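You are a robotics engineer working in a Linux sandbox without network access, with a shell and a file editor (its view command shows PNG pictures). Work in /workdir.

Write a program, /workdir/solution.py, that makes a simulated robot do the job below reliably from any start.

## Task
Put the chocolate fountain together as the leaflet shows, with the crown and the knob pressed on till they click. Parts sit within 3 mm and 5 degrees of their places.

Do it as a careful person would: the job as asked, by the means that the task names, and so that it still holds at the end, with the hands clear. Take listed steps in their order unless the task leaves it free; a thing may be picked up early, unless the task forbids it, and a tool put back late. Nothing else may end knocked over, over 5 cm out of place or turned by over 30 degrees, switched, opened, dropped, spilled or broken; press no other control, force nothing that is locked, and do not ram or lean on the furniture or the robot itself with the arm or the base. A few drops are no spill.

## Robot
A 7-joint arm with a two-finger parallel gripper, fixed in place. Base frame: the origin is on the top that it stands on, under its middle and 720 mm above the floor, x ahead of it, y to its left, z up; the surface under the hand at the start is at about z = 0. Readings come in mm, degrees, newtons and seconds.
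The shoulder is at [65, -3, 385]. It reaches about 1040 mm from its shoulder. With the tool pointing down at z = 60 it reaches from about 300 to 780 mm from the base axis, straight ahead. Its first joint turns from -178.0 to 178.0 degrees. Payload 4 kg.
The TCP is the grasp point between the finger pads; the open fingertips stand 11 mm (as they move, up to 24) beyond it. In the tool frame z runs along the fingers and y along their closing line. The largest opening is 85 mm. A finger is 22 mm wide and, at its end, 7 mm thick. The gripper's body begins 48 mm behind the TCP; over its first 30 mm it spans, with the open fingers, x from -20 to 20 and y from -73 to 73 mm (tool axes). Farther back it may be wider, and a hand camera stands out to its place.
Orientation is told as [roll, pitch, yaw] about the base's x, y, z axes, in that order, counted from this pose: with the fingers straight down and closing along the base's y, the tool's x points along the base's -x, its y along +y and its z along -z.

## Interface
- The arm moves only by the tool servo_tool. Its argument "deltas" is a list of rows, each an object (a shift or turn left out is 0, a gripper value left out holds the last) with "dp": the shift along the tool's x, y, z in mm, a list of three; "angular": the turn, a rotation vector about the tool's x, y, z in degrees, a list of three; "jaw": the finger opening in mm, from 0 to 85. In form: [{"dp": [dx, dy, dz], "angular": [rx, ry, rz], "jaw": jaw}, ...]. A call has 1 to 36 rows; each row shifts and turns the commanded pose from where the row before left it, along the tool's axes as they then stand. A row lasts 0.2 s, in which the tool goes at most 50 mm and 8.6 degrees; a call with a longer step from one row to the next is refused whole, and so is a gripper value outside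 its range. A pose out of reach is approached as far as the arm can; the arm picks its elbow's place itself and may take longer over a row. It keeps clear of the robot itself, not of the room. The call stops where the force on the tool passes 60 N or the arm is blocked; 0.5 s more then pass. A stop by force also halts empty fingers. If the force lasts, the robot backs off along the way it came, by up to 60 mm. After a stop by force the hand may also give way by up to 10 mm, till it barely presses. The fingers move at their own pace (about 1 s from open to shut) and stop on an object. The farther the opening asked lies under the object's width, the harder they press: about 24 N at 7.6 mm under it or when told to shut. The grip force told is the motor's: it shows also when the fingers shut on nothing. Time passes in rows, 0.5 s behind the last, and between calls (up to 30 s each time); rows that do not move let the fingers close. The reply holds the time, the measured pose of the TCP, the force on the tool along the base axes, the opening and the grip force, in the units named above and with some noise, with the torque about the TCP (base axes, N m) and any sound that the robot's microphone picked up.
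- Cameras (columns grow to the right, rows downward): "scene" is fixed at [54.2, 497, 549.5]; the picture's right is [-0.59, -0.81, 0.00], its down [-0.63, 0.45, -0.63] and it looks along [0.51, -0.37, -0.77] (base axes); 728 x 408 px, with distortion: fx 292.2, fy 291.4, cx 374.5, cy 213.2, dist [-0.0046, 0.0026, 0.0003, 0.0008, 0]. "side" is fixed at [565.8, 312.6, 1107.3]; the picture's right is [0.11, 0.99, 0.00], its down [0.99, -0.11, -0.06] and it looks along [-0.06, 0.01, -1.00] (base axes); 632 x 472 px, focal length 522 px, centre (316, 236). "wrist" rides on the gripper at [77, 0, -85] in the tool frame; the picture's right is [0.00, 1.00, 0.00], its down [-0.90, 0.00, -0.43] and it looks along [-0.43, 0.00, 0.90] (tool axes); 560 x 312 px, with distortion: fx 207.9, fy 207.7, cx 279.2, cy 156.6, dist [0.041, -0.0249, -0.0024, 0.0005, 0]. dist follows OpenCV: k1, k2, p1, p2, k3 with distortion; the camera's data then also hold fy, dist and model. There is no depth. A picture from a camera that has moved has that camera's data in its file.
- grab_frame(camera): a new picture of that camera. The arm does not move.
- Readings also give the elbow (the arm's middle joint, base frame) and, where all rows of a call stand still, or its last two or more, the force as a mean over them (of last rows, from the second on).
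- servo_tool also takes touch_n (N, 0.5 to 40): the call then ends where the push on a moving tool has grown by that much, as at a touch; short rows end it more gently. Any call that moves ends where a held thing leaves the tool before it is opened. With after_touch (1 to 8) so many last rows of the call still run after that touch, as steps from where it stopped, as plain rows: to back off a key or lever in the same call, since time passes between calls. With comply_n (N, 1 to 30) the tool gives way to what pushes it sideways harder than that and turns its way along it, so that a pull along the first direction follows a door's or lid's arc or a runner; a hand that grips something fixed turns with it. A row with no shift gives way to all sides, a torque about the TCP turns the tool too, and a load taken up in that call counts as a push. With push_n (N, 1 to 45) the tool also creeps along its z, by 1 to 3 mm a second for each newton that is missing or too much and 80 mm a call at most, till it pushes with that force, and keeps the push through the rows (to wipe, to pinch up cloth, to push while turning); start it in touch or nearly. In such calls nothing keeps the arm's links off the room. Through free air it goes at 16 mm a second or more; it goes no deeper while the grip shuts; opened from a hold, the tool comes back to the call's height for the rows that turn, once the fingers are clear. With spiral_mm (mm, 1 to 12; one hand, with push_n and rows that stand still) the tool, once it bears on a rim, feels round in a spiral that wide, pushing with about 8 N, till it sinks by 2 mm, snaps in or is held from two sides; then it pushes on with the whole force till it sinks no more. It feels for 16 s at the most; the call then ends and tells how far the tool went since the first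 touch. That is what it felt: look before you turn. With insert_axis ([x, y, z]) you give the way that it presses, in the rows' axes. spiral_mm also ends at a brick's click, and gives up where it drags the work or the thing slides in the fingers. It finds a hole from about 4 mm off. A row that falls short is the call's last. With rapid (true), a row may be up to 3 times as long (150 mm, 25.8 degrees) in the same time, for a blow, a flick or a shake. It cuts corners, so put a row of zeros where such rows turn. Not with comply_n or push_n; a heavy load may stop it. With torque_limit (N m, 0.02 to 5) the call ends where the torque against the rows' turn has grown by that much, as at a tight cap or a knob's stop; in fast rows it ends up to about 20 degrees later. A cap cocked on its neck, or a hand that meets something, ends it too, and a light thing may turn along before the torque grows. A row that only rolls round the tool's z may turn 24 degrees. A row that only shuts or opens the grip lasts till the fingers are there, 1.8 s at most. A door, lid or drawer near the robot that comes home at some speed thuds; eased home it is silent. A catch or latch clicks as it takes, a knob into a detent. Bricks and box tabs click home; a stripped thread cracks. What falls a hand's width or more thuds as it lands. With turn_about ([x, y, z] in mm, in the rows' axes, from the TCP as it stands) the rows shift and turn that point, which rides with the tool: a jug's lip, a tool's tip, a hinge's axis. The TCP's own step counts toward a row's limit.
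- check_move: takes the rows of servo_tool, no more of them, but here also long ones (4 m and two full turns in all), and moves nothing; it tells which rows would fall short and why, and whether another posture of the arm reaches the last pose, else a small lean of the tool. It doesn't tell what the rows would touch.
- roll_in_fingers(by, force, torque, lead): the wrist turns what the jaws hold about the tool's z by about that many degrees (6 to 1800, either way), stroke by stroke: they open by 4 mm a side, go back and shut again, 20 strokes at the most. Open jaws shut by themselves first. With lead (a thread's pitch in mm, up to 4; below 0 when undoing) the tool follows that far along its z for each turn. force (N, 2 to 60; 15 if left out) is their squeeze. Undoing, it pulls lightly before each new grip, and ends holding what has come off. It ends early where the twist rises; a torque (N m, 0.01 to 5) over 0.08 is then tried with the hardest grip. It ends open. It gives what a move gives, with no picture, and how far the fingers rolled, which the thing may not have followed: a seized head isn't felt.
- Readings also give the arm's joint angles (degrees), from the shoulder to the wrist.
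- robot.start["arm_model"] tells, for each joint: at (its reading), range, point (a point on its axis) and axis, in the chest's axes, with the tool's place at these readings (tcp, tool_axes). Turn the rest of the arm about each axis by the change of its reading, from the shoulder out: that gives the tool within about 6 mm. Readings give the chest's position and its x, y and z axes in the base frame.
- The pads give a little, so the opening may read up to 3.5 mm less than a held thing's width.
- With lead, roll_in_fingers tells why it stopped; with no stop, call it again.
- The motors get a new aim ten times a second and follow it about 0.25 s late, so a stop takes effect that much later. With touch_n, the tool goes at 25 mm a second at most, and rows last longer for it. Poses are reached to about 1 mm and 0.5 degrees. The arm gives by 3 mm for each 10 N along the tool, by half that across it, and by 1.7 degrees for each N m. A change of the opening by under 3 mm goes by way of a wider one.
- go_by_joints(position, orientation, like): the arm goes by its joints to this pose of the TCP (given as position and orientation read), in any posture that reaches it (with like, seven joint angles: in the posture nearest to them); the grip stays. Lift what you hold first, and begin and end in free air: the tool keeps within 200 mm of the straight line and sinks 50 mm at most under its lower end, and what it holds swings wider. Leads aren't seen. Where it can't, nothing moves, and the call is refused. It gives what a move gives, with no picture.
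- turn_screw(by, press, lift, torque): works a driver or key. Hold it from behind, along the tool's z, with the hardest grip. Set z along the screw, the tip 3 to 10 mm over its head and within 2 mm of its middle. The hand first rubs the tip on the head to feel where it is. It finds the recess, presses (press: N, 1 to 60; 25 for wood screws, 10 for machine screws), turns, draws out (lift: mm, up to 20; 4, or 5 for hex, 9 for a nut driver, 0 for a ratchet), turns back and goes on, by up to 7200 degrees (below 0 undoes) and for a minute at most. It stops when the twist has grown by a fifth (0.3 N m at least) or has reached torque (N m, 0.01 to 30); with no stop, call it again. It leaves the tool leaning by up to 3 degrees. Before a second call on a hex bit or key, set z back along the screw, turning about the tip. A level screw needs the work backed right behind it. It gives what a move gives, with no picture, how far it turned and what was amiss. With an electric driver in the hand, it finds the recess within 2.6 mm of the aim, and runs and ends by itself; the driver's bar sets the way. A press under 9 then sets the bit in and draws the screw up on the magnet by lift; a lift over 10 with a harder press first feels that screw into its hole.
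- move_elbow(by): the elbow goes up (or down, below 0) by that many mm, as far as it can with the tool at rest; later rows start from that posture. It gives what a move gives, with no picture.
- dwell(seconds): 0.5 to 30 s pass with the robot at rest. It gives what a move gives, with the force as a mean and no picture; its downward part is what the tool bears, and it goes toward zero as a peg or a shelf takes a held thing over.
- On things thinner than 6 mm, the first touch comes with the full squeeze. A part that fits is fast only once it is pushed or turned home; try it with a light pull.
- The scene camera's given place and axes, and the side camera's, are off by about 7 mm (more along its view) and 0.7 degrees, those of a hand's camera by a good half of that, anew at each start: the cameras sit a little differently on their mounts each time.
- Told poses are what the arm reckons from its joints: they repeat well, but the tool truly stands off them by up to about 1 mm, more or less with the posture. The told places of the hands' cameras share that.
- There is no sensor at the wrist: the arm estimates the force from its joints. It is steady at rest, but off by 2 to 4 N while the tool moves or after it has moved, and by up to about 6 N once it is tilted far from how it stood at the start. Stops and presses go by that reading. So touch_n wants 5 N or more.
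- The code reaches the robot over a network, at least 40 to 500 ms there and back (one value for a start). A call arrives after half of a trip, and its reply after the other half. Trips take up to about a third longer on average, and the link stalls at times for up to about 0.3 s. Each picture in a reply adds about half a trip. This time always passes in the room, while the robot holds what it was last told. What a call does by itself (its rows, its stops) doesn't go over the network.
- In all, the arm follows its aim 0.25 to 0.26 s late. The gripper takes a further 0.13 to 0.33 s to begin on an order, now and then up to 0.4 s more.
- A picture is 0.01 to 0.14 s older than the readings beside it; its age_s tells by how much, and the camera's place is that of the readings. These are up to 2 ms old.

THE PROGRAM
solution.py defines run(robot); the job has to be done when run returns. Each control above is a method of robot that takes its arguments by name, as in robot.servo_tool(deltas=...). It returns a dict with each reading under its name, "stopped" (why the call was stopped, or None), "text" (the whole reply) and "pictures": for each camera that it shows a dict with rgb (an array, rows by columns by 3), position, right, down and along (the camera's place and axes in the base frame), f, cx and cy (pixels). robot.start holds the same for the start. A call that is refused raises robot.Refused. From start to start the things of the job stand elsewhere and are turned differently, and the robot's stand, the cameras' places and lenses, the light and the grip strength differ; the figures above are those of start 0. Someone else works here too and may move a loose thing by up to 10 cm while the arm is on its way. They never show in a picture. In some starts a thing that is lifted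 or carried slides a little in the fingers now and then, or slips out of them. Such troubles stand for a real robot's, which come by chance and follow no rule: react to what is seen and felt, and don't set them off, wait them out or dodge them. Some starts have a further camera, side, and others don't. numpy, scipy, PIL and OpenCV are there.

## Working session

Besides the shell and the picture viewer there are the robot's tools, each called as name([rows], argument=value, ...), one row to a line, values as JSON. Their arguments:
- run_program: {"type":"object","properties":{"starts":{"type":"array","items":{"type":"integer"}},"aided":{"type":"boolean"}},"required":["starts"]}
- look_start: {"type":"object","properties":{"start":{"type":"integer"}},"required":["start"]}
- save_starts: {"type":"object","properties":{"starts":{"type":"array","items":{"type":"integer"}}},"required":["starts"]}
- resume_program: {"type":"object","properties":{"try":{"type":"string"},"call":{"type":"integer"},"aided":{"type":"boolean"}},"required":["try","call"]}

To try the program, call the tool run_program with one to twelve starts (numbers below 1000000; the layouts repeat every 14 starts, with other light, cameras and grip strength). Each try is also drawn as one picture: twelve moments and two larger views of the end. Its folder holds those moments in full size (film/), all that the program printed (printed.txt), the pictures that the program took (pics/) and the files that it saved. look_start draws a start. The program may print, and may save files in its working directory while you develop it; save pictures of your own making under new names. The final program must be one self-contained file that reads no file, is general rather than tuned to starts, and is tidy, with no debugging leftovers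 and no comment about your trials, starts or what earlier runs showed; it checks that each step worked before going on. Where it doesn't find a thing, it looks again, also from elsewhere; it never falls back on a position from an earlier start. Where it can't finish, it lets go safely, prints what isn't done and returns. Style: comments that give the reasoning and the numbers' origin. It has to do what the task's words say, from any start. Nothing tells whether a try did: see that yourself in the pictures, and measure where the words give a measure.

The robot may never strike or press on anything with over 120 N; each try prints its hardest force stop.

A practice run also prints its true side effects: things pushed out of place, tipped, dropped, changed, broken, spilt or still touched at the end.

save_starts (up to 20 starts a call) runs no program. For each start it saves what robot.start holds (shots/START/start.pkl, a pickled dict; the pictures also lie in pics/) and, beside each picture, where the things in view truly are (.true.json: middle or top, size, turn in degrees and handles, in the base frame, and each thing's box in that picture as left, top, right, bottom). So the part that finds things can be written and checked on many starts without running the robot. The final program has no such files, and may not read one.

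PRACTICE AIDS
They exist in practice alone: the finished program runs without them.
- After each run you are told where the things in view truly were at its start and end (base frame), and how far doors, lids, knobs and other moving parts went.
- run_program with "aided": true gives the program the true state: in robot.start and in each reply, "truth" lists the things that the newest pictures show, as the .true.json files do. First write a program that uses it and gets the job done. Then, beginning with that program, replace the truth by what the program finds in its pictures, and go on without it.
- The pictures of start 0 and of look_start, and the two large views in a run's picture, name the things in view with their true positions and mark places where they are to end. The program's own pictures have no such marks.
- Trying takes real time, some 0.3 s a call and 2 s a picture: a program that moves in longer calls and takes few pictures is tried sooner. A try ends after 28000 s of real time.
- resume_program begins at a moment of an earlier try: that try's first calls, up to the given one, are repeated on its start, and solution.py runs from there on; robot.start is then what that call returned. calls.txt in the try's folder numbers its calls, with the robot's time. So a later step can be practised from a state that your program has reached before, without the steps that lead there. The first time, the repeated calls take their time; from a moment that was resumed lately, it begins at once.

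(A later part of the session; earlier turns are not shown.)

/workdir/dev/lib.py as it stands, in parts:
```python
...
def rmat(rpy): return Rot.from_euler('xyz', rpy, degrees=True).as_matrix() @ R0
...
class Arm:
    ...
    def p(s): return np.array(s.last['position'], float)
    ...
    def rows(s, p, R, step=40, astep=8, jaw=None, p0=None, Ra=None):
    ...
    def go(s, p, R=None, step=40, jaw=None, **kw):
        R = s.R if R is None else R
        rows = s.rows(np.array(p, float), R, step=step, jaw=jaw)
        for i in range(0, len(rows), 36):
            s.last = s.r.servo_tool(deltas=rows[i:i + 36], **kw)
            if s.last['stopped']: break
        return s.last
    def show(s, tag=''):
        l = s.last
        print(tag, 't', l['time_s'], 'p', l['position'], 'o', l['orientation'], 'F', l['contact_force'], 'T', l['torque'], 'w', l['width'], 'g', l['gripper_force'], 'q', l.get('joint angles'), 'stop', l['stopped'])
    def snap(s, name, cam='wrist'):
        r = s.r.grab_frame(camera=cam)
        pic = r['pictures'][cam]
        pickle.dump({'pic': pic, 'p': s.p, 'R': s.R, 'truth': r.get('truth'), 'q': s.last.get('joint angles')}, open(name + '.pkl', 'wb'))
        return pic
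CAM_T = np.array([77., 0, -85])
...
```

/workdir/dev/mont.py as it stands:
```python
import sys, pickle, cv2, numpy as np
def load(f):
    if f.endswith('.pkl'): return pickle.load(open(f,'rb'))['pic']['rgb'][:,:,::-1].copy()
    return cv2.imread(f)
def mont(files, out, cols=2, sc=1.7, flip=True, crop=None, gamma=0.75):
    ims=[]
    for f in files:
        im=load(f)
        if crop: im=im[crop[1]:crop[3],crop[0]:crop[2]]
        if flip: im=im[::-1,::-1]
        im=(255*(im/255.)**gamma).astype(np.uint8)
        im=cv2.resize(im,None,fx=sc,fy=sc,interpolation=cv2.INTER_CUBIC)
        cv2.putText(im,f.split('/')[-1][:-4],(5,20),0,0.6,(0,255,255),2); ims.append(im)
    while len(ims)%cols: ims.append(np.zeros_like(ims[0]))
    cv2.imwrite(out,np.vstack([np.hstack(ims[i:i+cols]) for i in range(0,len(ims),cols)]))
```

View /workdir/v/a.png

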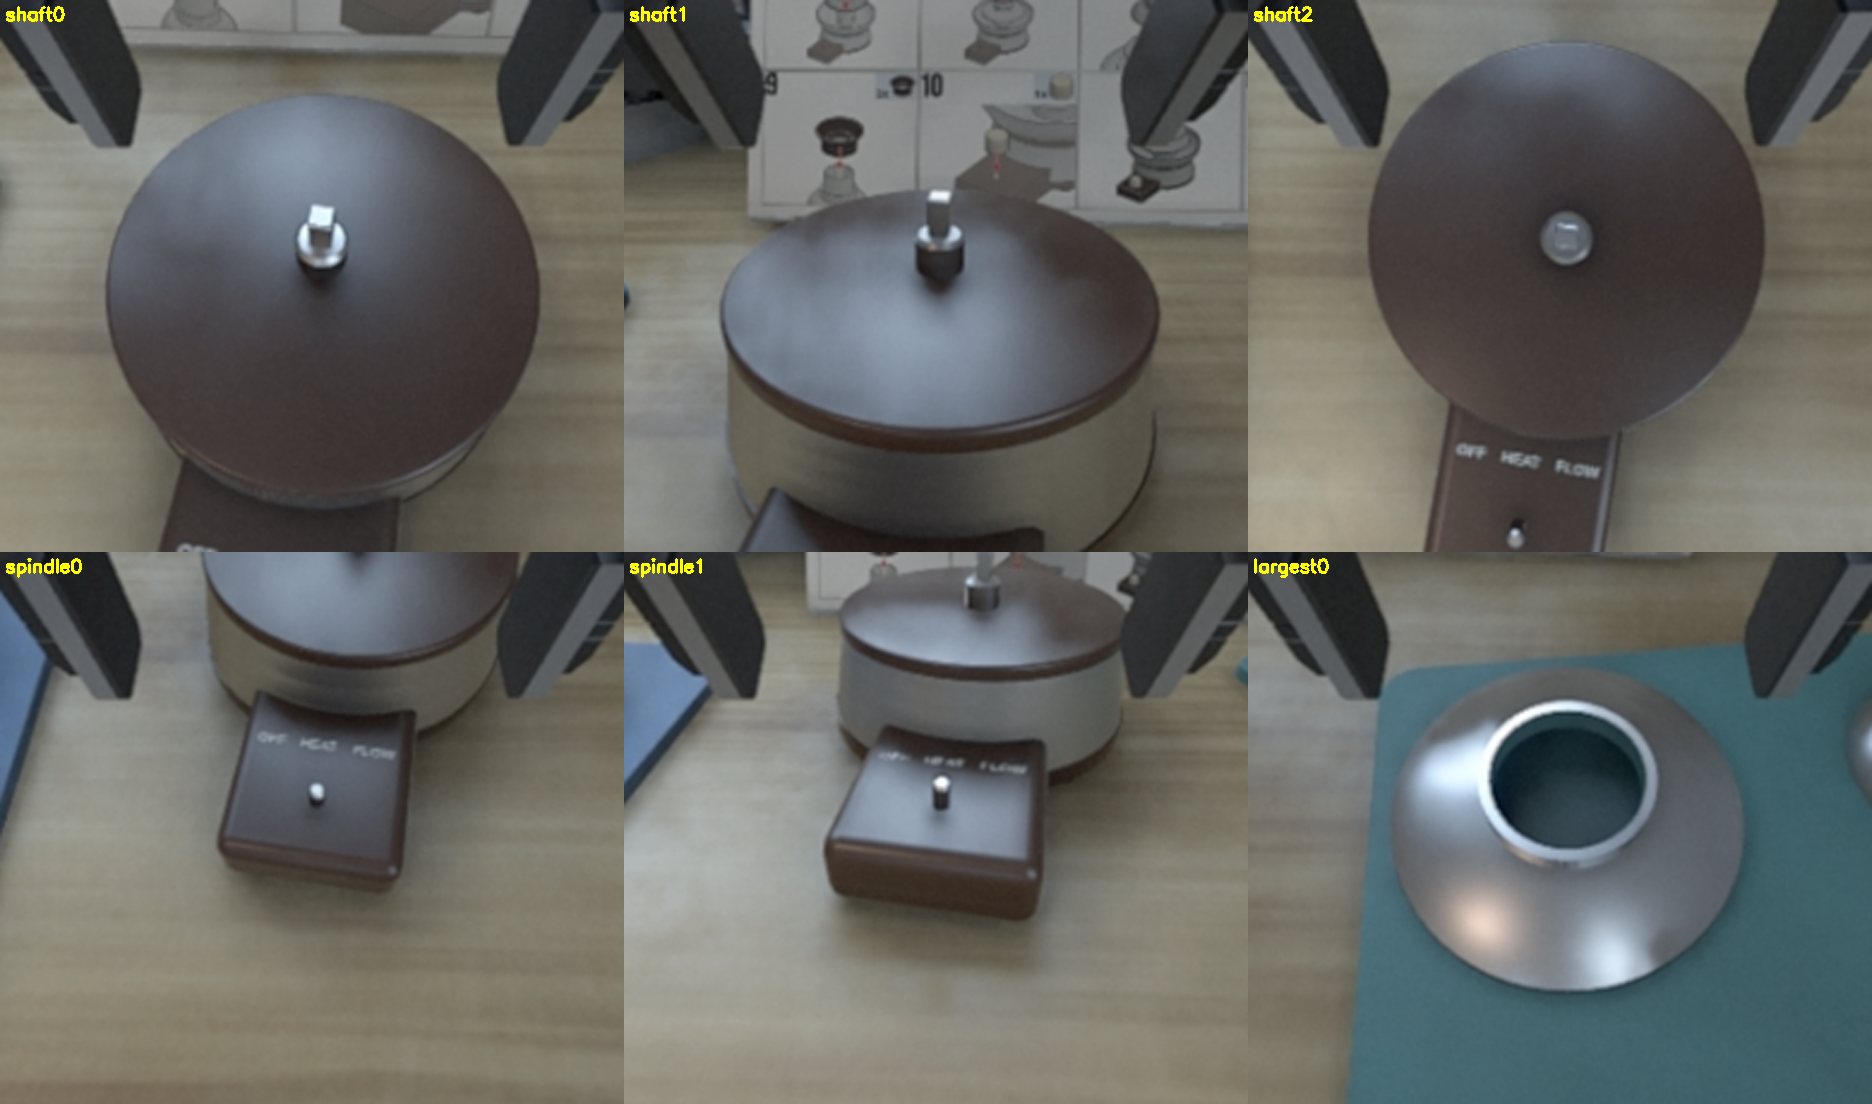

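View /workdir/v/b.png

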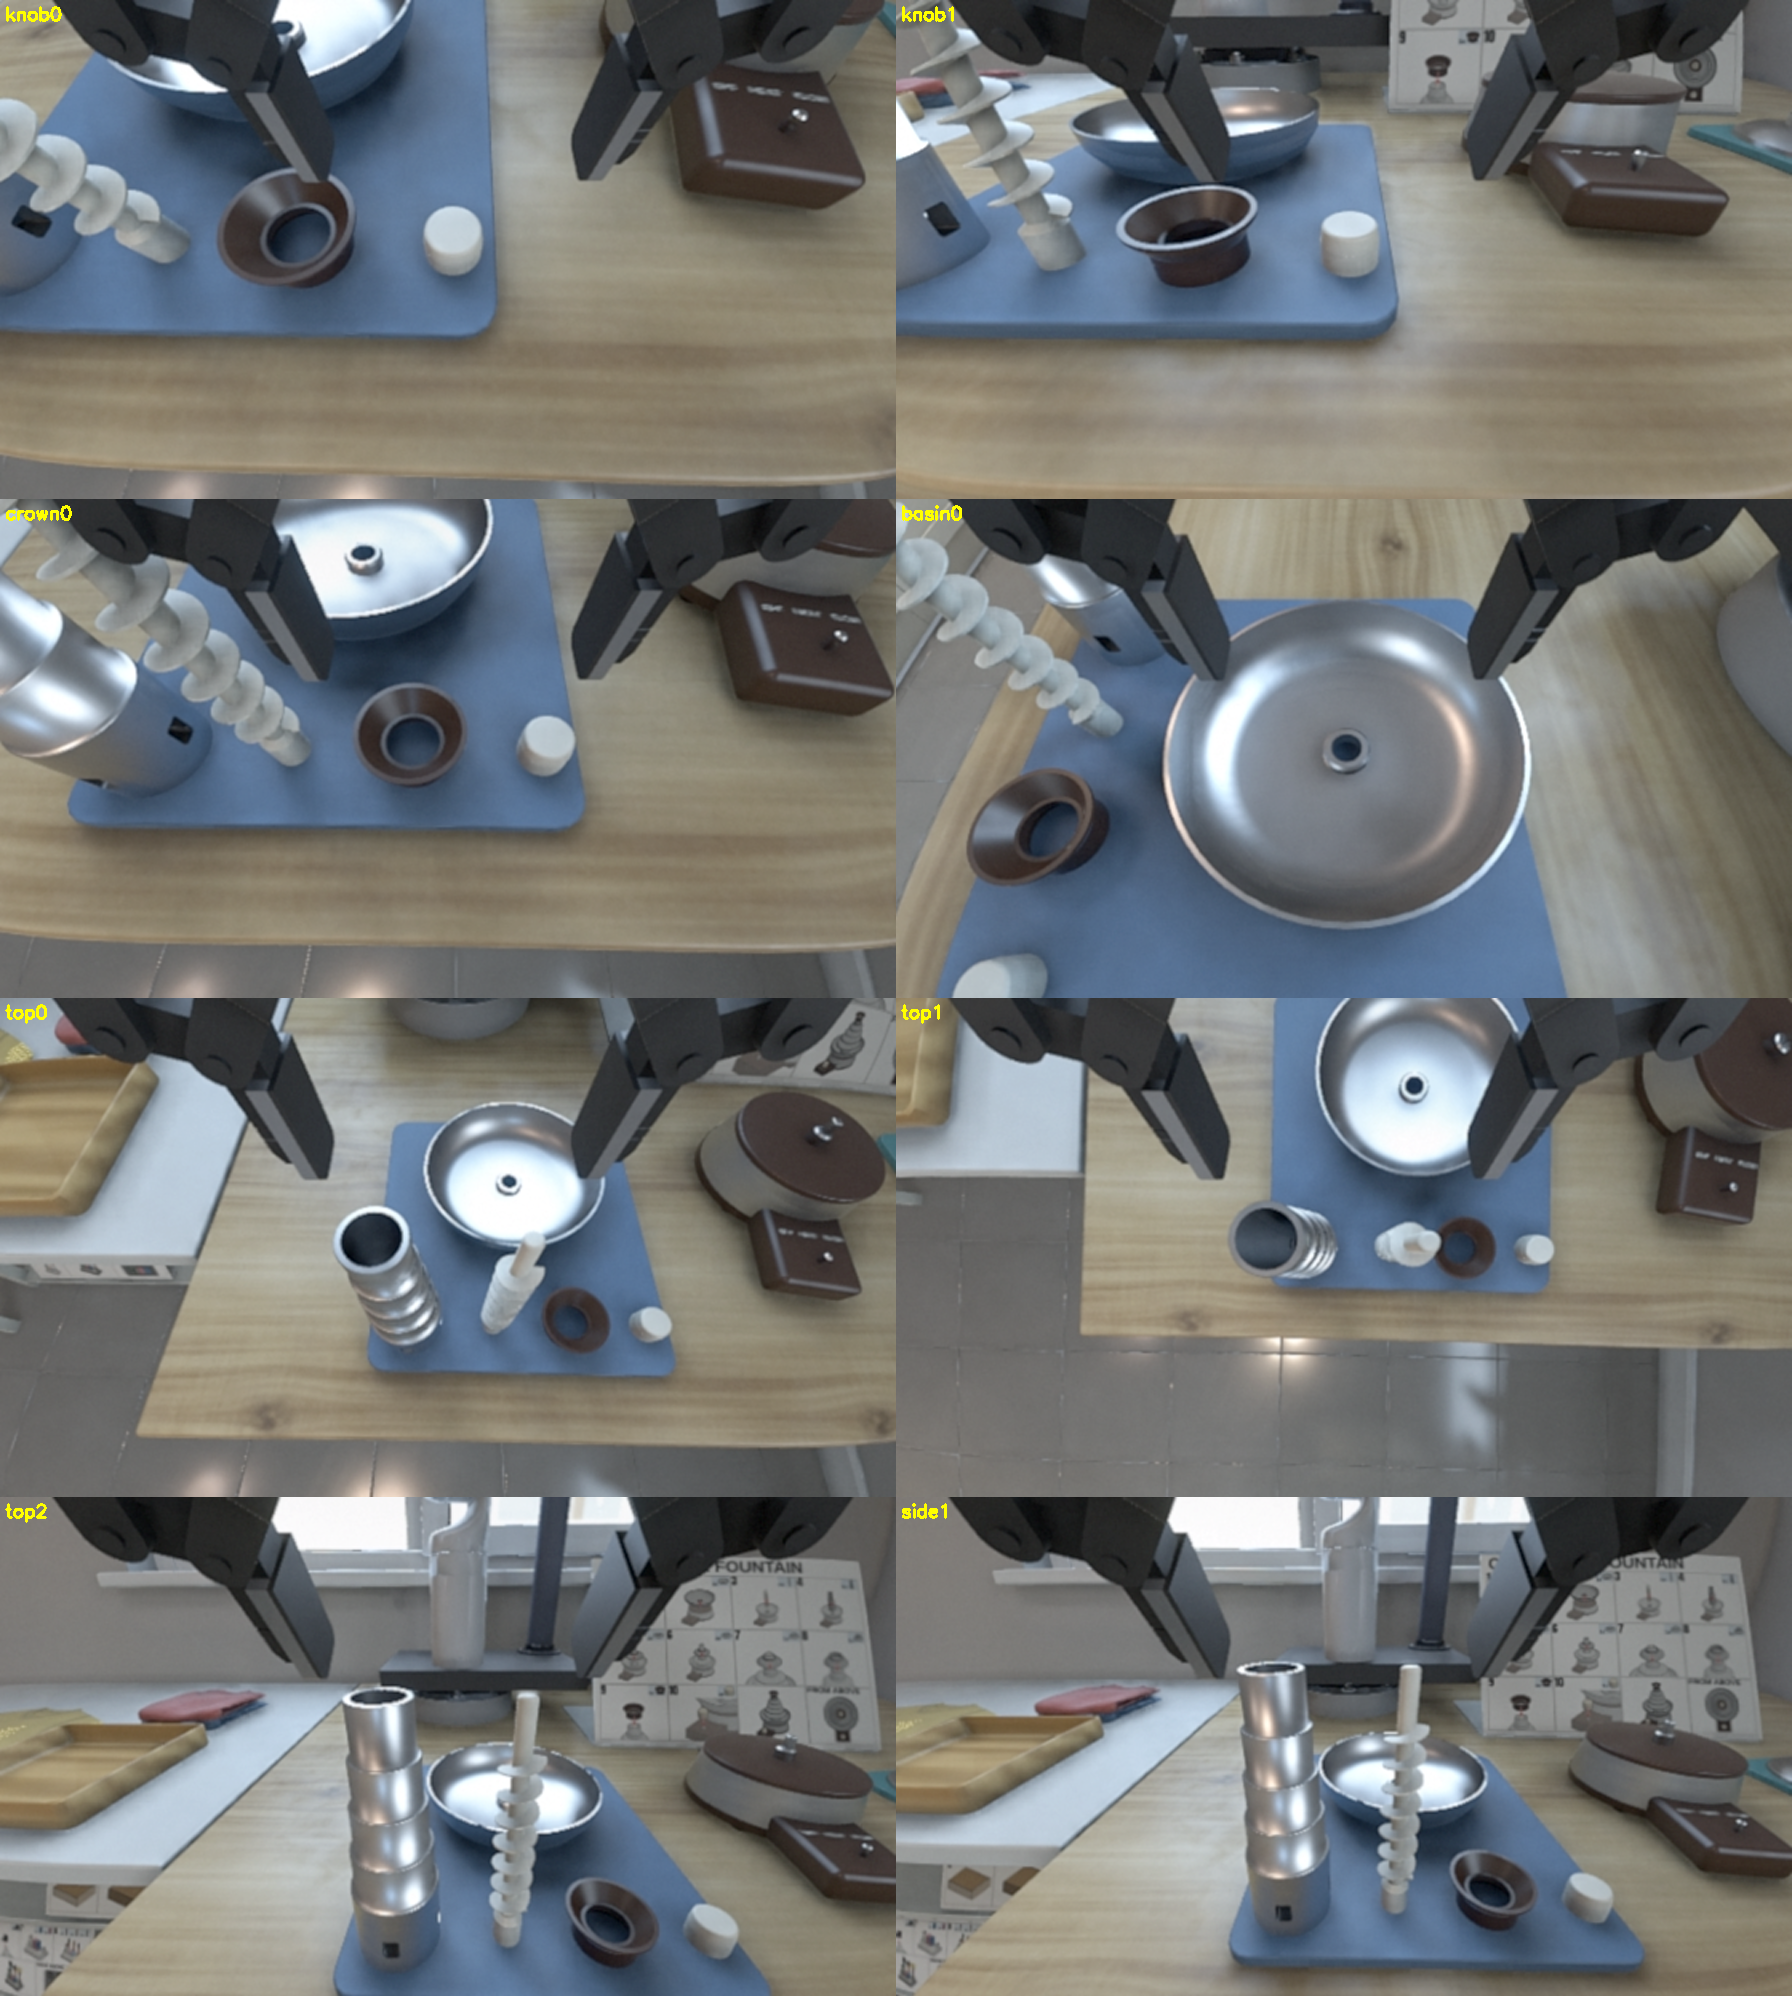

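```bash
cd /workdir; head -c 700 runs/005_start0/printed.txt; echo; cat > dev/geo.py <<'EOF'
import numpy as np, cv2, pickle, glob
from scipy.spatial.transform import Rotation as Rot
from scipy.optimize import least_squares
class View:
    def __init__(s, f):
        d = pickle.load(open(f, 'rb')); s.d = d; p = d['pic']; s.name = f.split('/')[-1][:-4]
        s.rgb = p['rgb']; s.c0 = np.array(p['position'], float)
        M = np.array([p['right'], p['down'], p['along']], float).T
        u, _, vt = np.linalg.svd(M); s.M0 = u @ vt
        s.K = np.array([[p['f'], 0, p['cx']], [0, p.get('fy', p['f']), p['cy']], [0, 0, 1.]]); s.dist = np.array(p.get('dist', np.zeros(5)), float)
        s.set(np.zeros(6))
    def set(s, e):
        s.c = s.c0 + s.M0 @ e[:3]; s.M = s.M0 @ Rot.from_rotvec(e[3:], degrees=True).as_matrix()
    def proj(s, P):
        q = (np.asarray(P, float) - s.c) @ s.M
        x, y = q[..., 0] / q[..., 2], q[..., 1] / q[..., 2]; r2 = x * x + y * y
        k1, k2, p1, p2, k3 = s.dist; g = 1 + r2 * (k1 + r2 * (k2 + r2 * k3))
        xd = x * g + 2 * p1 * x * y + p2 * (r2 + 2 * x * x); yd = y * g + p1 * (r2 + 2 * y * y) + 2 * p2 * x * y
        return np.stack([s.K[0, 0] * xd + s.K[0, 2], s.K[1, 1] * yd + s.K[1, 2]], -1)
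    def norm(s, uv):
        return cv2.undistortPointsIter(np.asarray(uv, float).reshape(-1, 1, 2), s.K, s.dist, None, None, (3, 50, 1e-9)).reshape(-1, 2)
    def ray(s, uv):
        n = s.norm(uv); return np.c_[n, np.ones(len(n))] @ s.M.T
    def plane(s, uv, z):
        r = s.ray(uv); return s.c + r * ((z - s.c[2]) / r[:, 2])[:, None]
def sift_calib(V, verbose=True):
    sift = cv2.SIFT_create(contrastThreshold=0.01, enable_precise_upscale=True)
    F = []
    for v in V:
        g = cv2.cvtColor(v.rgb, cv2.COLOR_RGB2GRAY)
        k, d = sift.detectAndCompute(g, None); uv = np.array([a.pt for a in k])
        ok = (np.abs(uv[:, 0] - 280) < 230) & (np.array([a.size for a in k]) < 8)
        F.append((uv[ok], d[ok]))
    bf = cv2.BFMatcher(); pairs = []
    def epi(a, b, na, nb):
        ra = np.c_[na, np.ones(len(na))] @ a.M.T; rb = np.c_[nb, np.ones(len(nb))] @ b.M.T
        t = b.c - a.c; l1 = np.cross(t, ra) @ b.M; l2 = np.cross(t, rb) @ a.M
        return 208 * np.sum(np.cross(t, ra) * rb, 1) / np.sqrt((l1[:, :2] ** 2).sum(1) + (l2[:, :2] ** 2).sum(1))
    for i in range(len(V)):
        for j in range(i):
            if np.linalg.norm(V[i].c - V[j].c) < 20: continue
            m = [a for a, b in bf.knnMatch(F[i][1], F[j][1], k=2) if a.distance < 0.7 * b.distance]
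            if len(m) < 5: continue
            ua = F[i][0][[a.queryIdx for a in m]]; ub = F[j][0][[a.trainIdx for a in m]]
            na, nb = V[i].norm(ua), V[j].norm(ub)
            ok = (np.abs(epi(V[i], V[j], na, nb)) < 6) & (np.linalg.norm(ua - ub, axis=1) > 3)
            if ok.sum() >= 4: pairs.append((i, j, na[ok], nb[ok]))
    def res(e):
        for v in V: v.set(e)
        return np.concatenate([epi(V[i], V[j], a, b) for i, j, a, b in pairs])
    r = least_squares(res, np.zeros(6), loss='cauchy', f_scale=0.4)
    f = res(r.x)
    if verbose: print('n', len(f), 'med', np.median(np.abs(f)), 'e', r.x.round(2), 'sd', (np.sqrt(np.diag(np.linalg.inv(r.jac.T @ r.jac))) * 0.4).round(2))
    return r.x
EOF
python3 -c "
import sys; sys.path.insert(0,'dev')
from geo import *
V=[View(f) for f in sorted(glob.glob('runs/005_start0/*.pkl'))]
for v in V[:6]:
    print(v.name, (v.d['R'].T@(v.c0-v.d['p'])).round(2), (v.d['R'].T@v.M0).round(4).ravel())
e=sift_calib(V)
V=[View(f) for f in sorted(glob.glob('runs/004_start7/*.pkl'))]
e=sift_calib(V)
"
```

```text
[{'name': 'chocolate fountain base', 'centre': [380.0, 332.0, 43.0], 'size': [148.0, 212.0, 85.0], 'yaw': 81.0, 'tilt': 0, 'foot_top_z': [0.0, 85.0]}, {'name': 'fountain basin', 'centre': [370.0, 55.0, 27.0], 'size': [173.0, 173.0, 36.0], 'yaw': 90.0, 'tilt': 0, 'foot_top_z': [9.0, 45.0]}, {'name': 'fountain auger', 'centre': [515.0, 33.0, 92.0], 'size': [24.0, 24.0, 166.0], 'yaw': 90.0, 'tilt': 0, 'foot_top_z': [9.0, 175.0]}, {'name': 'fountain tower', 'centre': [515.0, -38.0, 92.0], 'size': [54.0, 54.0, 165.0], 'yaw': 90.0, 'tilt': 0, 'foot_top_z': [9.0, 174.0]}, {'name': 'largest fountain tier', 'centre': [345.0, 573.0, 22.0], 'size': [124.0, 124.0, 25.0], 'yaw': 97.0, 'tilt': 0, 'foot_to
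basin0 [ 76.7   -0.58 -83.9 ] [-0.001  -0.903  -0.4296  1.     -0.002   0.0017 -0.0024 -0.4296  0.903 ]
crown0 [ 76.56  -0.38 -83.83] [-1.200e-03 -9.031e-01 -4.293e-01  1.000e+00 -1.000e-03 -7.000e-04
  2.000e-04 -4.293e-01  9.031e-01]
knob0 [ 76.27   0.52 -83.13] [-1.600e-03 -9.040e-01 -4.274e-01  1.000e+00 -5.000e-04 -2.600e-03
  2.100e-03 -4.274e-01  9.040e-01]
knob1 [ 77.35   0.94 -82.57] [-0.000e+00 -9.026e-01 -4.305e-01  1.000e+00  7.000e-04 -1.500e-03
  1.600e-03 -4.305e-01  9.026e-01]
large0 [ 76.54   0.13 -83.87] [-1.100e-03 -9.033e-01 -4.290e-01  1.000e+00 -9.000e-04 -5.000e-04
  1.000e-04 -4.290e-01  9.033e-01]
large1 [ 76.28   0.53 -83.04] [-1.300e-03 -9.028e-01 -4.301e-01  1.000e+00 -8.000e-04 -1.400e-03
  9.000e-04 -4.301e-01  9.028e-01]
n 1068 med 0.2702470254348208 e [26.66 -2.99  1.96 -0.27  0.4   0.1 ] sd [9.28 0.38 0.29 0.04 0.03 0.02]
n 5389 med 0.24683864830739058 e [-33.98   4.24  -4.17  -0.06   0.25  -0.22] sd [2.34 0.35 0.13 0.02 0.01 0.  ]
```

```bash
cd /workdir; python3 - <<'EOF'
s=open('dev/lib.py').read()
s=s.replace("""        pickle.dump({'pic': pic, 'p': s.p""","""        if 'position' in r: s.last = r
        pickle.dump({'pic': pic, 'p': s.p""")
open('dev/lib.py','w').write(s)
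EOF
cat dev/lib.py > solution.py; cat >> solution.py <<'EOF'
def run(robot):
    a = Arm(robot)
    T = {t['name']: t for t in robot.start['truth']}
    def C(n): return np.array(T[n]['centre'], float)
    r = robot.grab_frame(camera='wrist'); print(r['text']); print(r.keys())
    # hand before the scene camera
    for k, yaw in enumerate([0, -36, -81, -126, -171, -216]):
        a.go([260, 350, 300], rmat([0, 0, yaw]), jaw=58); a.snap(f'hand{k}', 'scene'); a.snap(f'handtop{k}', 'side')
    def view(name, tgt, d, yaw=-179, tilt=0, up=0, via=None):
        R = rmat([0, -tilt, yaw])
        along = R @ np.array([-0.43, 0, 0.9]); down = R @ np.array([-0.9, 0, -0.43])
        v = along * np.cos(np.radians(up)) - down * np.sin(np.radians(up))
        p = np.array(tgt, float) - v * d - R @ CAM_T
        if via: 
            a.go([a.p[0], a.p[1], via]); a.go([p[0], p[1], via], R)
        a.go(p, R, jaw=85); a.snap('w_' + name); a.show(name)
    b = C('chocolate fountain base'); yaw = np.radians(T['chocolate fountain base']['yaw'] - 90)
    u = np.array([np.cos(yaw), np.sin(yaw), 0])
    shaft = b - 32 * u; shaft[2] = 70
    a.go([400, 350, 300])
    for k, (yaw, tilt, d) in enumerate([(-270, 0, 250), (-270, 0, 160), (-225, -20, 170), (-180, 20, 170), (-135, 0, 300), (-135, 0, 170), (-90, -20, 170), (-90, 30, 170), (-45, 0, 170), (0, 0, 170), (0, -20, 270)]):
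        view(f'c{k}', shaft, d, yaw=yaw, tilt=tilt)
    a.go([400, 350, 200], rmat([0, 0, -90])); a.show('arrive')
    for i in range(3):
        a.last = robot.dwell(seconds=0.5); a.show('dwell')
    for i in range(3):
        a.last = robot.servo_tool(deltas=[{'dp': [0, 0, 0]}]); a.show('zero')
    for i in range(5):
        a.go([400, 350, 200], rmat([0, 0, -90])); a.show('fix')
    for i in range(5):
        a.last = robot.servo_tool(deltas=[{'dp': [0.3, 0, 0]}]); a.show('0.3')
    a.go([400, 400, 200], rmat([0, 0, -90])); a.show('arrive')
    a.last = robot.servo_tool(deltas=a.rows(np.array([400, 300, 200.]), rmat([0, 0, -90])) + [{}] * 3); a.show('with rest rows')
    a.last = robot.dwell(seconds=0.5); a.show('dwell')
    a.go([400, 400, 200], rmat([0, 0, -90]), step=5); a.show('slow')
    a.last = robot.dwell(seconds=0.5); a.show('dwell')
    for k, (n, yaw, tilt, d) in enumerate([('largest', -90, 0, 170), ('largest', -90, 35, 170), ('small', -90, 35, 170), ('large', -30, 40, 170), ('large', 20, 40, 170), ('smallest', 60, 35, 170)]):
        view(f't{k}', C(n + ' fountain tier'), d, yaw=yaw, tilt=tilt, via=170)
    a.go([400, 400, 300], rmat([0, 0, -90]))
    t = C('fountain tower'); g = C('fountain auger'); m = (t + g) / 2
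    view('m0', m + [0, 0, 80], 150, yaw=-90, via=300)
    view('m1', t + [0, 0, 80], 150, yaw=-135, tilt=-25)
    view('m2', t + [0, 0, 80], 150, yaw=-180, tilt=-25)
    view('m3', m + [0, 0, 80], 150, yaw=-270, tilt=0)
    a.go([380, 0, 280], rmat([0, 0, -180]))
    a.go([380, 0, 280], rmat([0, 0, -90]))
    view('m4', m + [0, 0, 30], 200, yaw=-30, tilt=35, via=280)
    view('m5', C('fountain crown'), 200, yaw=-90, tilt=35, via=280)
    view('m6', C('fountain basin'), 180, yaw=-90, tilt=40, via=280)
    view('m7', C('fountain basin'), 150, yaw=-90, tilt=0)
EOF
```

```text
(no output)
```

run_program(starts=[0], aided=true)

```text
start 0: the program ran to its end; ended at 167 s after 115 calls; force stops 0; side effects: none; picture: runs/006_start0/film.png
truly, at the start (base frame, mm): chocolate fountain base middle [380.0, 332.0, 43.0], turned 81.0 degrees; fountain basin middle [370.0, 55.0, 27.0], turned 90.0 degrees; fountain auger middle [515.0, 33.0, 92.0], turned 90.0 degrees; fountain tower middle [515.0, -38.0, 92.0], turned 90.0 degrees; largest fountain tier middle [345.0, 573.0, 22.0], turned 97.0 degrees; large fountain tier middle [474.0, 718.0, 22.0], turned 97.0 degrees; small fountain tier middle [491.0, 581.0, 22.0], turned 97.0 degrees; smallest fountain tier middle [324.0, 712.0, 22.0], turned 97.0 degrees; fountain crown middle [515.0, 98.0, 21.0], turned 90.0 degrees; control knob middle [515.0, 165.0, 19.0], turned 90.0 degrees; leaflet middle [106.0, 423.0, 133.0], turned 88.0 degrees; teal drying board middle [408.0, 641.0, 5.0], turned 97.0 degrees
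truly, at the end (base frame, mm): chocolate fountain base middle [380.0, 332.0, 43.0], turned 81.0 degrees; fountain basin middle [390.0, 4.0, 27.0], turned 90.0 degrees; fountain auger middle [515.0, 33.0, 92.0], turned 90.0 degrees; fountain tower middle [515.0, -38.0, 92.0], turned 90.0 degrees; largest fountain tier middle [345.0, 573.0, 22.0], turned 97.0 degrees; large fountain tier middle [474.0, 718.0, 22.0], turned 97.0 degrees; small fountain tier middle [491.0, 581.0, 22.0], turned 97.0 degrees; smallest fountain tier middle [324.0, 712.0, 22.0], turned 97.0 degrees; fountain crown middle [515.0, 98.0, 21.0], turned 90.0 degrees; control knob middle [515.0, 165.0, 19.0], turned 90.0 degrees; blue drying board middle [415.0, 55.0, 12.0], turned 90.0 degrees
p None
dwell t 82.5 p [400.3, 400.3, 199.5] o [0.0, 0.0, -90.0] F [0.0, 0.2, 0.8] T [-0.13, -0.11, -0.19] w 85.1 g 0.1 q [36.6, 43.5, -22.0, 86.1, 18.6, 54.1, 25.9] stop None
t0 t 87.1 p [344.9, 569.4, 90.2] o [-0.2, 0.5, -90.0] F [0.6, 0.4, 0.4] T [-0.02, 0.19, 0.05] w 85.1 g 0.1 q [55.3, 64.6, -18.4, 60.8, 19.4, 57.0, 15.8] stop None
t1 t 92.3 p [344.5, 586.4, 166.4] o [0.0, -16.3, -90.1] F [-0.7, -0.8, 0.9] T [0.08, 0.0, 0.09] w 85.1 g 0.1 q [66.9, 83.4, -10.4, 1.6, 17.0, 110.0, 24.2] stop None
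t2 t 96.4 p [346.6, 585.9, 168.9] o [0.1, -16.2, -90.1] F [-0.2, -0.5, 1.0] T [0.04, 0.01, -0.09] w 85.1 g 0.0 q [66.7, 83.4, -10.3, 1.2, 17.0, 110.3, 24.4] stop None
t3 t 100.5 p [347.0, 586.6, 168.6] o [0.6, -16.4, -89.2] F [-1.2, -0.8, 0.5] T [0.04, -0.12, 0.12] w 85.1 g 0.1 q [67.1, 83.2, -9.3, 1.4, 16.7, 110.1, 25.2] stop None
t4 t 105.1 p [352.4, 592.4, 165.6] o [2.3, -17.1, -82.0] F [0.0, -0.4, 1.6] T [-0.1, 0.27, -0.01] w 85.1 g 0.0 q [68.4, 83.6, -6.5, 1.2, 17.4, 108.7, 32.1] stop None
t5 t 113.0 p [305.8, 680.3, 80.9] o [-0.2, -34.9, 60.4] F [0.8, -0.9, -0.1] T [-0.1, -0.01, -0.07] w 85.1 g 0.1 q [74.5, 60.7, 2.2, 83.8, 76.0, 6.1, 92.2] stop None
m0 t 124.6 p [514.8, -15.2, 221.7] o [-0.4, -0.1, -90.1] F [0.2, -0.2, 0.5] T [-0.13, 0.14, 0.08] w 85.1 g 0.0 q [-0.6, 32.0, 2.0, 99.9, -1.3, 48.5, 93.1] stop None
m1 t 127.6 p [492.2, -61.6, 212.0] o [0.2, 25.1, -134.7] F [2.3, 0.0, -0.3] T [-0.12, 0.41, 0.02] w 85.1 g 0.0 q [-32.7, 29.1, -10.9, 118.1, -38.9, 29.5, 102.5] stop None
m2 t 131.1 p [482.6, -38.6, 211.1] o [-0.3, 25.1, -179.8] F [0.3, -0.5, 0.4] T [-0.09, 0.07, 0.1] w 85.1 g 0.0 q [-12.4, 22.3, -5.4, 132.1, -62.0, 1.9, 69.8] stop None
m3 t 135.1 p [514.5, 9.9, 221.5] o [0.4, 0.4, 89.7] F [0.4, -1.0, 0.3] T [0.03, 0.01, -0.01] w 85.1 g 0.0 q [41.4, 47.9, 68.2, 101.6, -48.3, 66.1, -47.9] stop None
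m4 t 147.6 p [461.6, 28.0, 194.3] o [-0.1, -34.9, -30.0] F [-0.5, -0.6, 1.4] T [-0.09, 0.08, 0.36] w 85.1 g 0.1 q [67.4, 41.4, 60.9, 139.4, 50.3, -11.1, 76.7] stop None
m5 t 155.5 p [515.1, 160.3, 93.1] o [0.2, -35.1, -90.3] F [-0.8, 0.1, 0.8] T [-0.04, -0.13, 0.06] w 85.1 g 0.1 q [54.5, 64.8, 33.9, 80.7, -1.6, 59.9, 58.1] stop None
m6 t 162.9 p [370.1, 103.9, 86.6] o [-0.1, -40.0, -90.1] F [-1.1, -0.4, 1.4] T [-0.02, -0.05, 0.14] w 85.1 g 0.1 q [66.0, 59.6, 32.6, 109.3, 1.9, 44.2, 47.4] stop None
m7 t 165.8 p [369.6, 43.1, 77.3] o [0.0, -0.5, -90.0] F [-0.5, 0.5, 1.1] T [-0.24, 0.08, 0.07] w 85.1 g 0.1 q [9.4, 41.6, 1.7, 132.3, -5.9, 6.2, 87.7] stop None
```

```bash
cd /workdir; head -16 runs/006_start0/printed.txt | cut -c1-250; grep -E "^(arrive|dwell|zero|fix|0.3|with|slow)" runs/006_start0/printed.txt | cut -c1-110; python3 -c "
import sys; sys.path.insert(0,'dev')
from mont import *
d='runs/006_start0/'
mont([d+f'hand{k}.pkl' for k in range(6)],'v/a.png',cols=3,sc=1.9,crop=(260,0,600,260),flip=False,gamma=0.55)
from geo import *
V=[View(f) for f in sorted(glob.glob(d+'w_c*.pkl')+glob.glob(d+'w_t*.pkl'))]
for v in V[:4]:
    print(v.name, (v.d['R'].T@(v.c0-v.d['p'])).round(2), (v.d['R'].T@v.M0).round(4).ravel())
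e=sift_calib(V)
V=[View(f) for f in sorted(glob.glob(d+'w_*.pkl'))]
e=sift_calib(V)
for v in V: print(v.name,[t['centre'] for t in v.d['truth'] if 'basin' in t['name']],end=';')
"
```

```text
taken
dict_keys(['stopped', 'text', 'taken', 'truth', 'pictures'])
c0 t 22.9 p [348.7, 306.8, 210.0] o [-0.5, -0.3, 89.6] F [0.1, -1.5, 0.0] T [0.3, 0.02, 0.06] w 85.1 g 0.1 q [72.7, 32.9, 37.6, 109.3, -27.1, 46.3, -110.9] stop None
c1 t 25.1 p [348.7, 345.8, 128.5] o [0.3, 0.0, 90.3] F [-0.6, 0.0, -0.1] T [-0.15, -0.02, 0.0] w 85.1 g 0.0 q [70.0, 44.3, 30.6, 106.0, -34.4, 39.4, -108.8] stop None
c2 t 28.0 p [329.8, 356.4, 132.8] o [0.2, 20.1, 134.8] F [-0.9, -1.0, 0.2] T [0.18, -0.11, 0.0] w 85.1 g 0.0 q [87.7, 49.0, 35.0, 101.6, -9.7, 41.9, -99.2] stop None
c3 t 31.0 p [367.2, 336.8, 135.9] o [-0.1, -19.9, -179.5] F [0.6, -1.2, 0.0] T [0.28, 0.19, -0.21] w 85.1 g 0.0 q [38.3, 49.5, -1.4, 87.9, -13.3, 58.9, -30.3] stop None
c4 t 33.9 p [385.4, 373.5, 254.9] o [0.1, 0.3, -135.3] F [0.8, -1.3, 0.2] T [0.14, 0.08, -0.2] w 85.1 g 0.1 q [44.5, 33.6, -6.8, 89.8, 4.6, 56.6, -8.0] stop None
c5 t 36.1 p [345.1, 333.6, 137.5] o [0.1, -0.2, -135.0] F [0.1, 0.0, 0.8] T [-0.04, 0.16, -0.03] w 85.1 g 0.1 q [45.5, 39.7, -5.6, 107.1, 6.6, 33.6, -10.3] stop None
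c6 t 39.0 p [348.2, 310.2, 132.3] o [0.0, 20.2, -90.1] F [0.0, 0.4, 0.0] T [-0.2, 0.19, 0.01] w 85.1 g 0.1 q [13.5, 41.6, -30.1, 123.8, 24.6, 7.3, 30.9] stop None
c7 t 41.9 p [348.9, 368.2, 131.3] o [-0.1, -29.8, -89.9] F [0.2, -0.8, 0.7] T [-0.09, 0.06, -0.02] w 85.1 g 0.0 q [54.9, 59.3, -12.0, 72.0, 23.5, 78.5, 15.7] stop None
c8 t 44.7 p [350.3, 334.1, 138.2] o [0.1, -0.4, -44.7] F [0.4, -0.4, 0.7] T [-0.1, 0.22, -0.04] w 85.1 g 0.1 q [29.1, 44.2, -30.4, 105.9, 34.4, 39.3, 55.4] stop None
c9 t 47.4 p [352.7, 337.1, 138.2] o [0.0, 0.5, -0.3] F [0.2, -0.7, -0.7] T [-0.05, -0.02, -0.03] w 85.1 g 0.0 q [21.9, 48.8, -42.3, 104.5, 44.6, 45.3, 91.9] stop None
c10 t 49.4 p [365.2, 336.8, 232.1] o [0.4, 19.9, 0.2] F [-0.2, -0.7, -0.5] T [0.15, 0.12, -0.31] w 85.1 g 0.0 q [10.8, 53.4, -55.3, 83.4, 25.7, 74.1, 113.8] stop None
arrive t 53.3 p [400.8, 349.4, 199.6] o [0.1, -0.7, -90.2] F [-0.5, -0.8, 0.0] T [-0.03, -0.05, -0.08] w 85.1 g 0.1 q [32.1, 39.8, -22.1, 93.7, 18.9, 50.6, 28.1] stop None
dwell t 54.7 p [400.5, 349.5, 199.3] o [0.1, -0.7, -90.0] F [-1.1, -0.1, 0.4] T [-0.14, -0.2, 0.05] w 85.1 g 0.1 q [32.1, 39.8, -22.2, 93.8, 18.9, 50.6, 28.2] stop None
dwell t 56.1 p [400.5, 349.5, 199.3] o [0.1, -0.7, -90.0] F [-0.8, 0.1, 0.0] T [-0.15, -0.19, 0.05] w 85.1 g 0.0 q [32.1, 39.8, -22.2, 93.8, 18.9, 50.6, 28.2] stop None
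arrive t 53.3 p [400.8, 349.4, 199.6] o [0.1, -0.7, -90.2] F [-0.5, -0.8, 0.0] T [-0.03, -0.05, -0.08] w 85.1 
dwell t 54.7 p [400.5, 349.5, 199.3] o [0.1, -0.7, -90.0] F [-1.1, -0.1, 0.4] T [-0.14, -0.2, 0.05] w 85.1 g 0
dwell t 56.1 p [400.5, 349.5, 199.3] o [0.1, -0.7, -90.0] F [-0.8, 0.1, 0.0] T [-0.15, -0.19, 0.05] w 85.1 g 0
dwell t 57.5 p [400.5, 349.4, 199.3] o [0.1, -0.7, -90.0] F [-0.8, 0.8, 0.0] T [-0.25, -0.18, 0.08] w 85.1 g 0
zero t 58.5 p [400.5, 349.5, 199.3] o [0.1, -0.7, -90.0] F [-1.1, 0.4, 0.2] T [-0.15, -0.24, 0.12] w 85.1 g 0.
zero t 59.6 p [400.5, 349.4, 199.3] o [0.1, -0.7, -90.0] F [-1.1, 0.2, 0.6] T [-0.17, -0.17, 0.07] w 85.1 g 0.
zero t 60.7 p [400.5, 349.5, 199.3] o [0.1, -0.7, -90.0] F [-1.1, 0.0, 0.2] T [-0.15, -0.15, 0.07] w 85.1 g 0.
fix t 61.8 p [400.1, 351.0, 200.5] o [0.0, 0.1, -90.0] F [0.2, -0.5, 0.3] T [-0.11, 0.0, -0.07] w 85.1 g 0.0 q
fix t 62.9 p [399.6, 349.9, 199.4] o [0.0, 0.0, -90.0] F [0.7, -1.3, 0.8] T [0.2, 0.19, -0.08] w 85.1 g 0.1 q 
fix t 64.0 p [400.7, 349.6, 200.7] o [0.0, 0.1, -90.0] F [0.4, -1.4, -0.2] T [-0.05, 0.01, 0.07] w 85.1 g 0.1 
fix t 65.0 p [399.7, 349.9, 199.3] o [0.0, 0.0, -90.0] F [0.2, -1.0, -0.3] T [0.07, 0.04, -0.03] w 85.1 g 0.1 
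fix t 66.1 p [399.9, 350.0, 200.5] o [0.0, 0.1, -90.0] F [0.4, 0.2, -0.5] T [-0.18, 0.25, -0.11] w 85.1 g 0.1 
0.3 t 67.2 p [399.9, 350.0, 200.3] o [0.0, 0.0, -90.0] F [0.5, -0.5, -1.1] T [-0.08, 0.21, -0.11] w 85.1 g 0.0
0.3 t 68.3 p [400.6, 350.9, 200.5] o [0.0, 0.0, -90.0] F [0.4, -1.0, 0.1] T [-0.14, 0.14, -0.02] w 85.1 g 0.1 
0.3 t 69.4 p [400.4, 350.9, 200.3] o [0.0, 0.0, -90.0] F [0.5, -1.2, 0.5] T [-0.09, 0.06, -0.04] w 85.1 g 0.2 
0.3 t 70.5 p [399.3, 351.5, 200.4] o [0.0, 0.0, -90.0] F [0.3, -0.9, 1.4] T [0.02, 0.08, -0.01] w 85.1 g 0.0 q
0.3 t 71.5 p [399.4, 351.5, 200.4] o [0.0, 0.0, -90.0] F [0.4, -0.3, 1.1] T [-0.14, 0.12, -0.05] w 85.1 g 0.1 
arrive t 72.8 p [400.2, 399.8, 200.3] o [0.0, -0.1, -90.0] F [0.2, -0.5, -0.7] T [0.09, 0.08, -0.07] w 85.1 g 
with rest rows t 74.9 p [399.7, 300.3, 199.3] o [0.0, 0.0, -90.0] F [-0.9, 0.2, 0.5] T [-0.11, 0.03, 0.03] w 8
dwell t 76.3 p [399.7, 300.3, 199.2] o [0.0, 0.0, -90.0] F [-0.8, -0.2, 0.6] T [-0.03, 0.05, 0.03] w 85.1 g 0.
slow t 81.2 p [400.1, 400.4, 199.5] o [0.0, 0.0, -90.0] F [0.1, -0.5, 0.1] T [0.07, -0.15, -0.13] w 85.1 g 0.0
dwell t 82.5 p [400.3, 400.3, 199.5] o [0.0, 0.0, -90.0] F [0.0, 0.2, 0.8] T [-0.13, -0.11, -0.19] w 85.1 g 0.
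w_c0 [ 76.67  -0.17 -83.7 ] [ 2.600e-03 -9.024e-01 -4.309e-01  1.000e+00  2.700e-03  4.000e-04
  8.000e-04 -4.309e-01  9.024e-01]
w_c1 [ 77.1    0.54 -83.4 ] [-1.000e-03 -9.022e-01 -4.312e-01  1.000e+00 -3.000e-04 -1.800e-03
  1.500e-03 -4.312e-01  9.022e-01]
w_c10 [ 7.607e+01  4.000e-02 -8.381e+01] [-1.600e-03 -9.033e-01 -4.289e-01  1.000e+00 -9.000e-04 -2.000e-03
  1.500e-03 -4.289e-01  9.033e-01]
w_c2 [ 76.42   0.56 -83.31] [-0.0042 -0.9031 -0.4293  1.     -0.0038 -0.0018  0.     -0.4293  0.9032]
n 1817 med 0.2380394889443555 e [ 1.08 -2.43  1.92 -0.14  0.32  0.02] sd [0.09 0.1  0.21 0.02 0.02 0.02]
n 2155 med 0.24463009008247508 e [ 0.98 -2.42  1.73 -0.14  0.34  0.01] sd [0.08 0.1  0.2  0.02 0.01 0.02]
w_c0 [[370.0, 55.0, 27.0]];w_c1 [[370.0, 55.0, 27.0]];w_c10 [[370.0, 55.0, 27.0]];w_c2 [[370.0, 55.0, 27.0]];w_c3 [[370.0, 55.0, 27.0]];w_c4 [[370.0, 55.0, 27.0]];w_c5 [[370.0, 55.0, 27.0]];w_c6 [[370.0, 55.0, 27.0]];w_c7 [[370.0, 55.0, 27.0]];w_c8 [[370.0, 55.0, 27.0]];w_c9 [[370.0, 55.0, 27.0]];w_m0 [[370.0, 55.0, 27.0]];w_m1 [[370.0, 55.0, 27.0]];w_m2 [[370.0, 55.0, 27.0]];w_m3 [[370.0, 55.0, 27.0]];w_m4 [[370.0, 55.0, 27.0]];w_m5 [[370.0, 55.0, 27.0]];w_m6 [[390.0, 4.0, 27.0]];w_m7 [[390.0, 4.0, 27.0]];w_t0 [[370.0, 55.0, 27.0]];w_t1 [[370.0, 55.0, 27.0]];w_t2 [[370.0, 55.0, 27.0]];w_t3 [[370.0, 55.0, 27.0]];w_t4 [[370.0, 55.0, 27.0]];w_t5 [[370.0, 55.0, 27.0]];
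```

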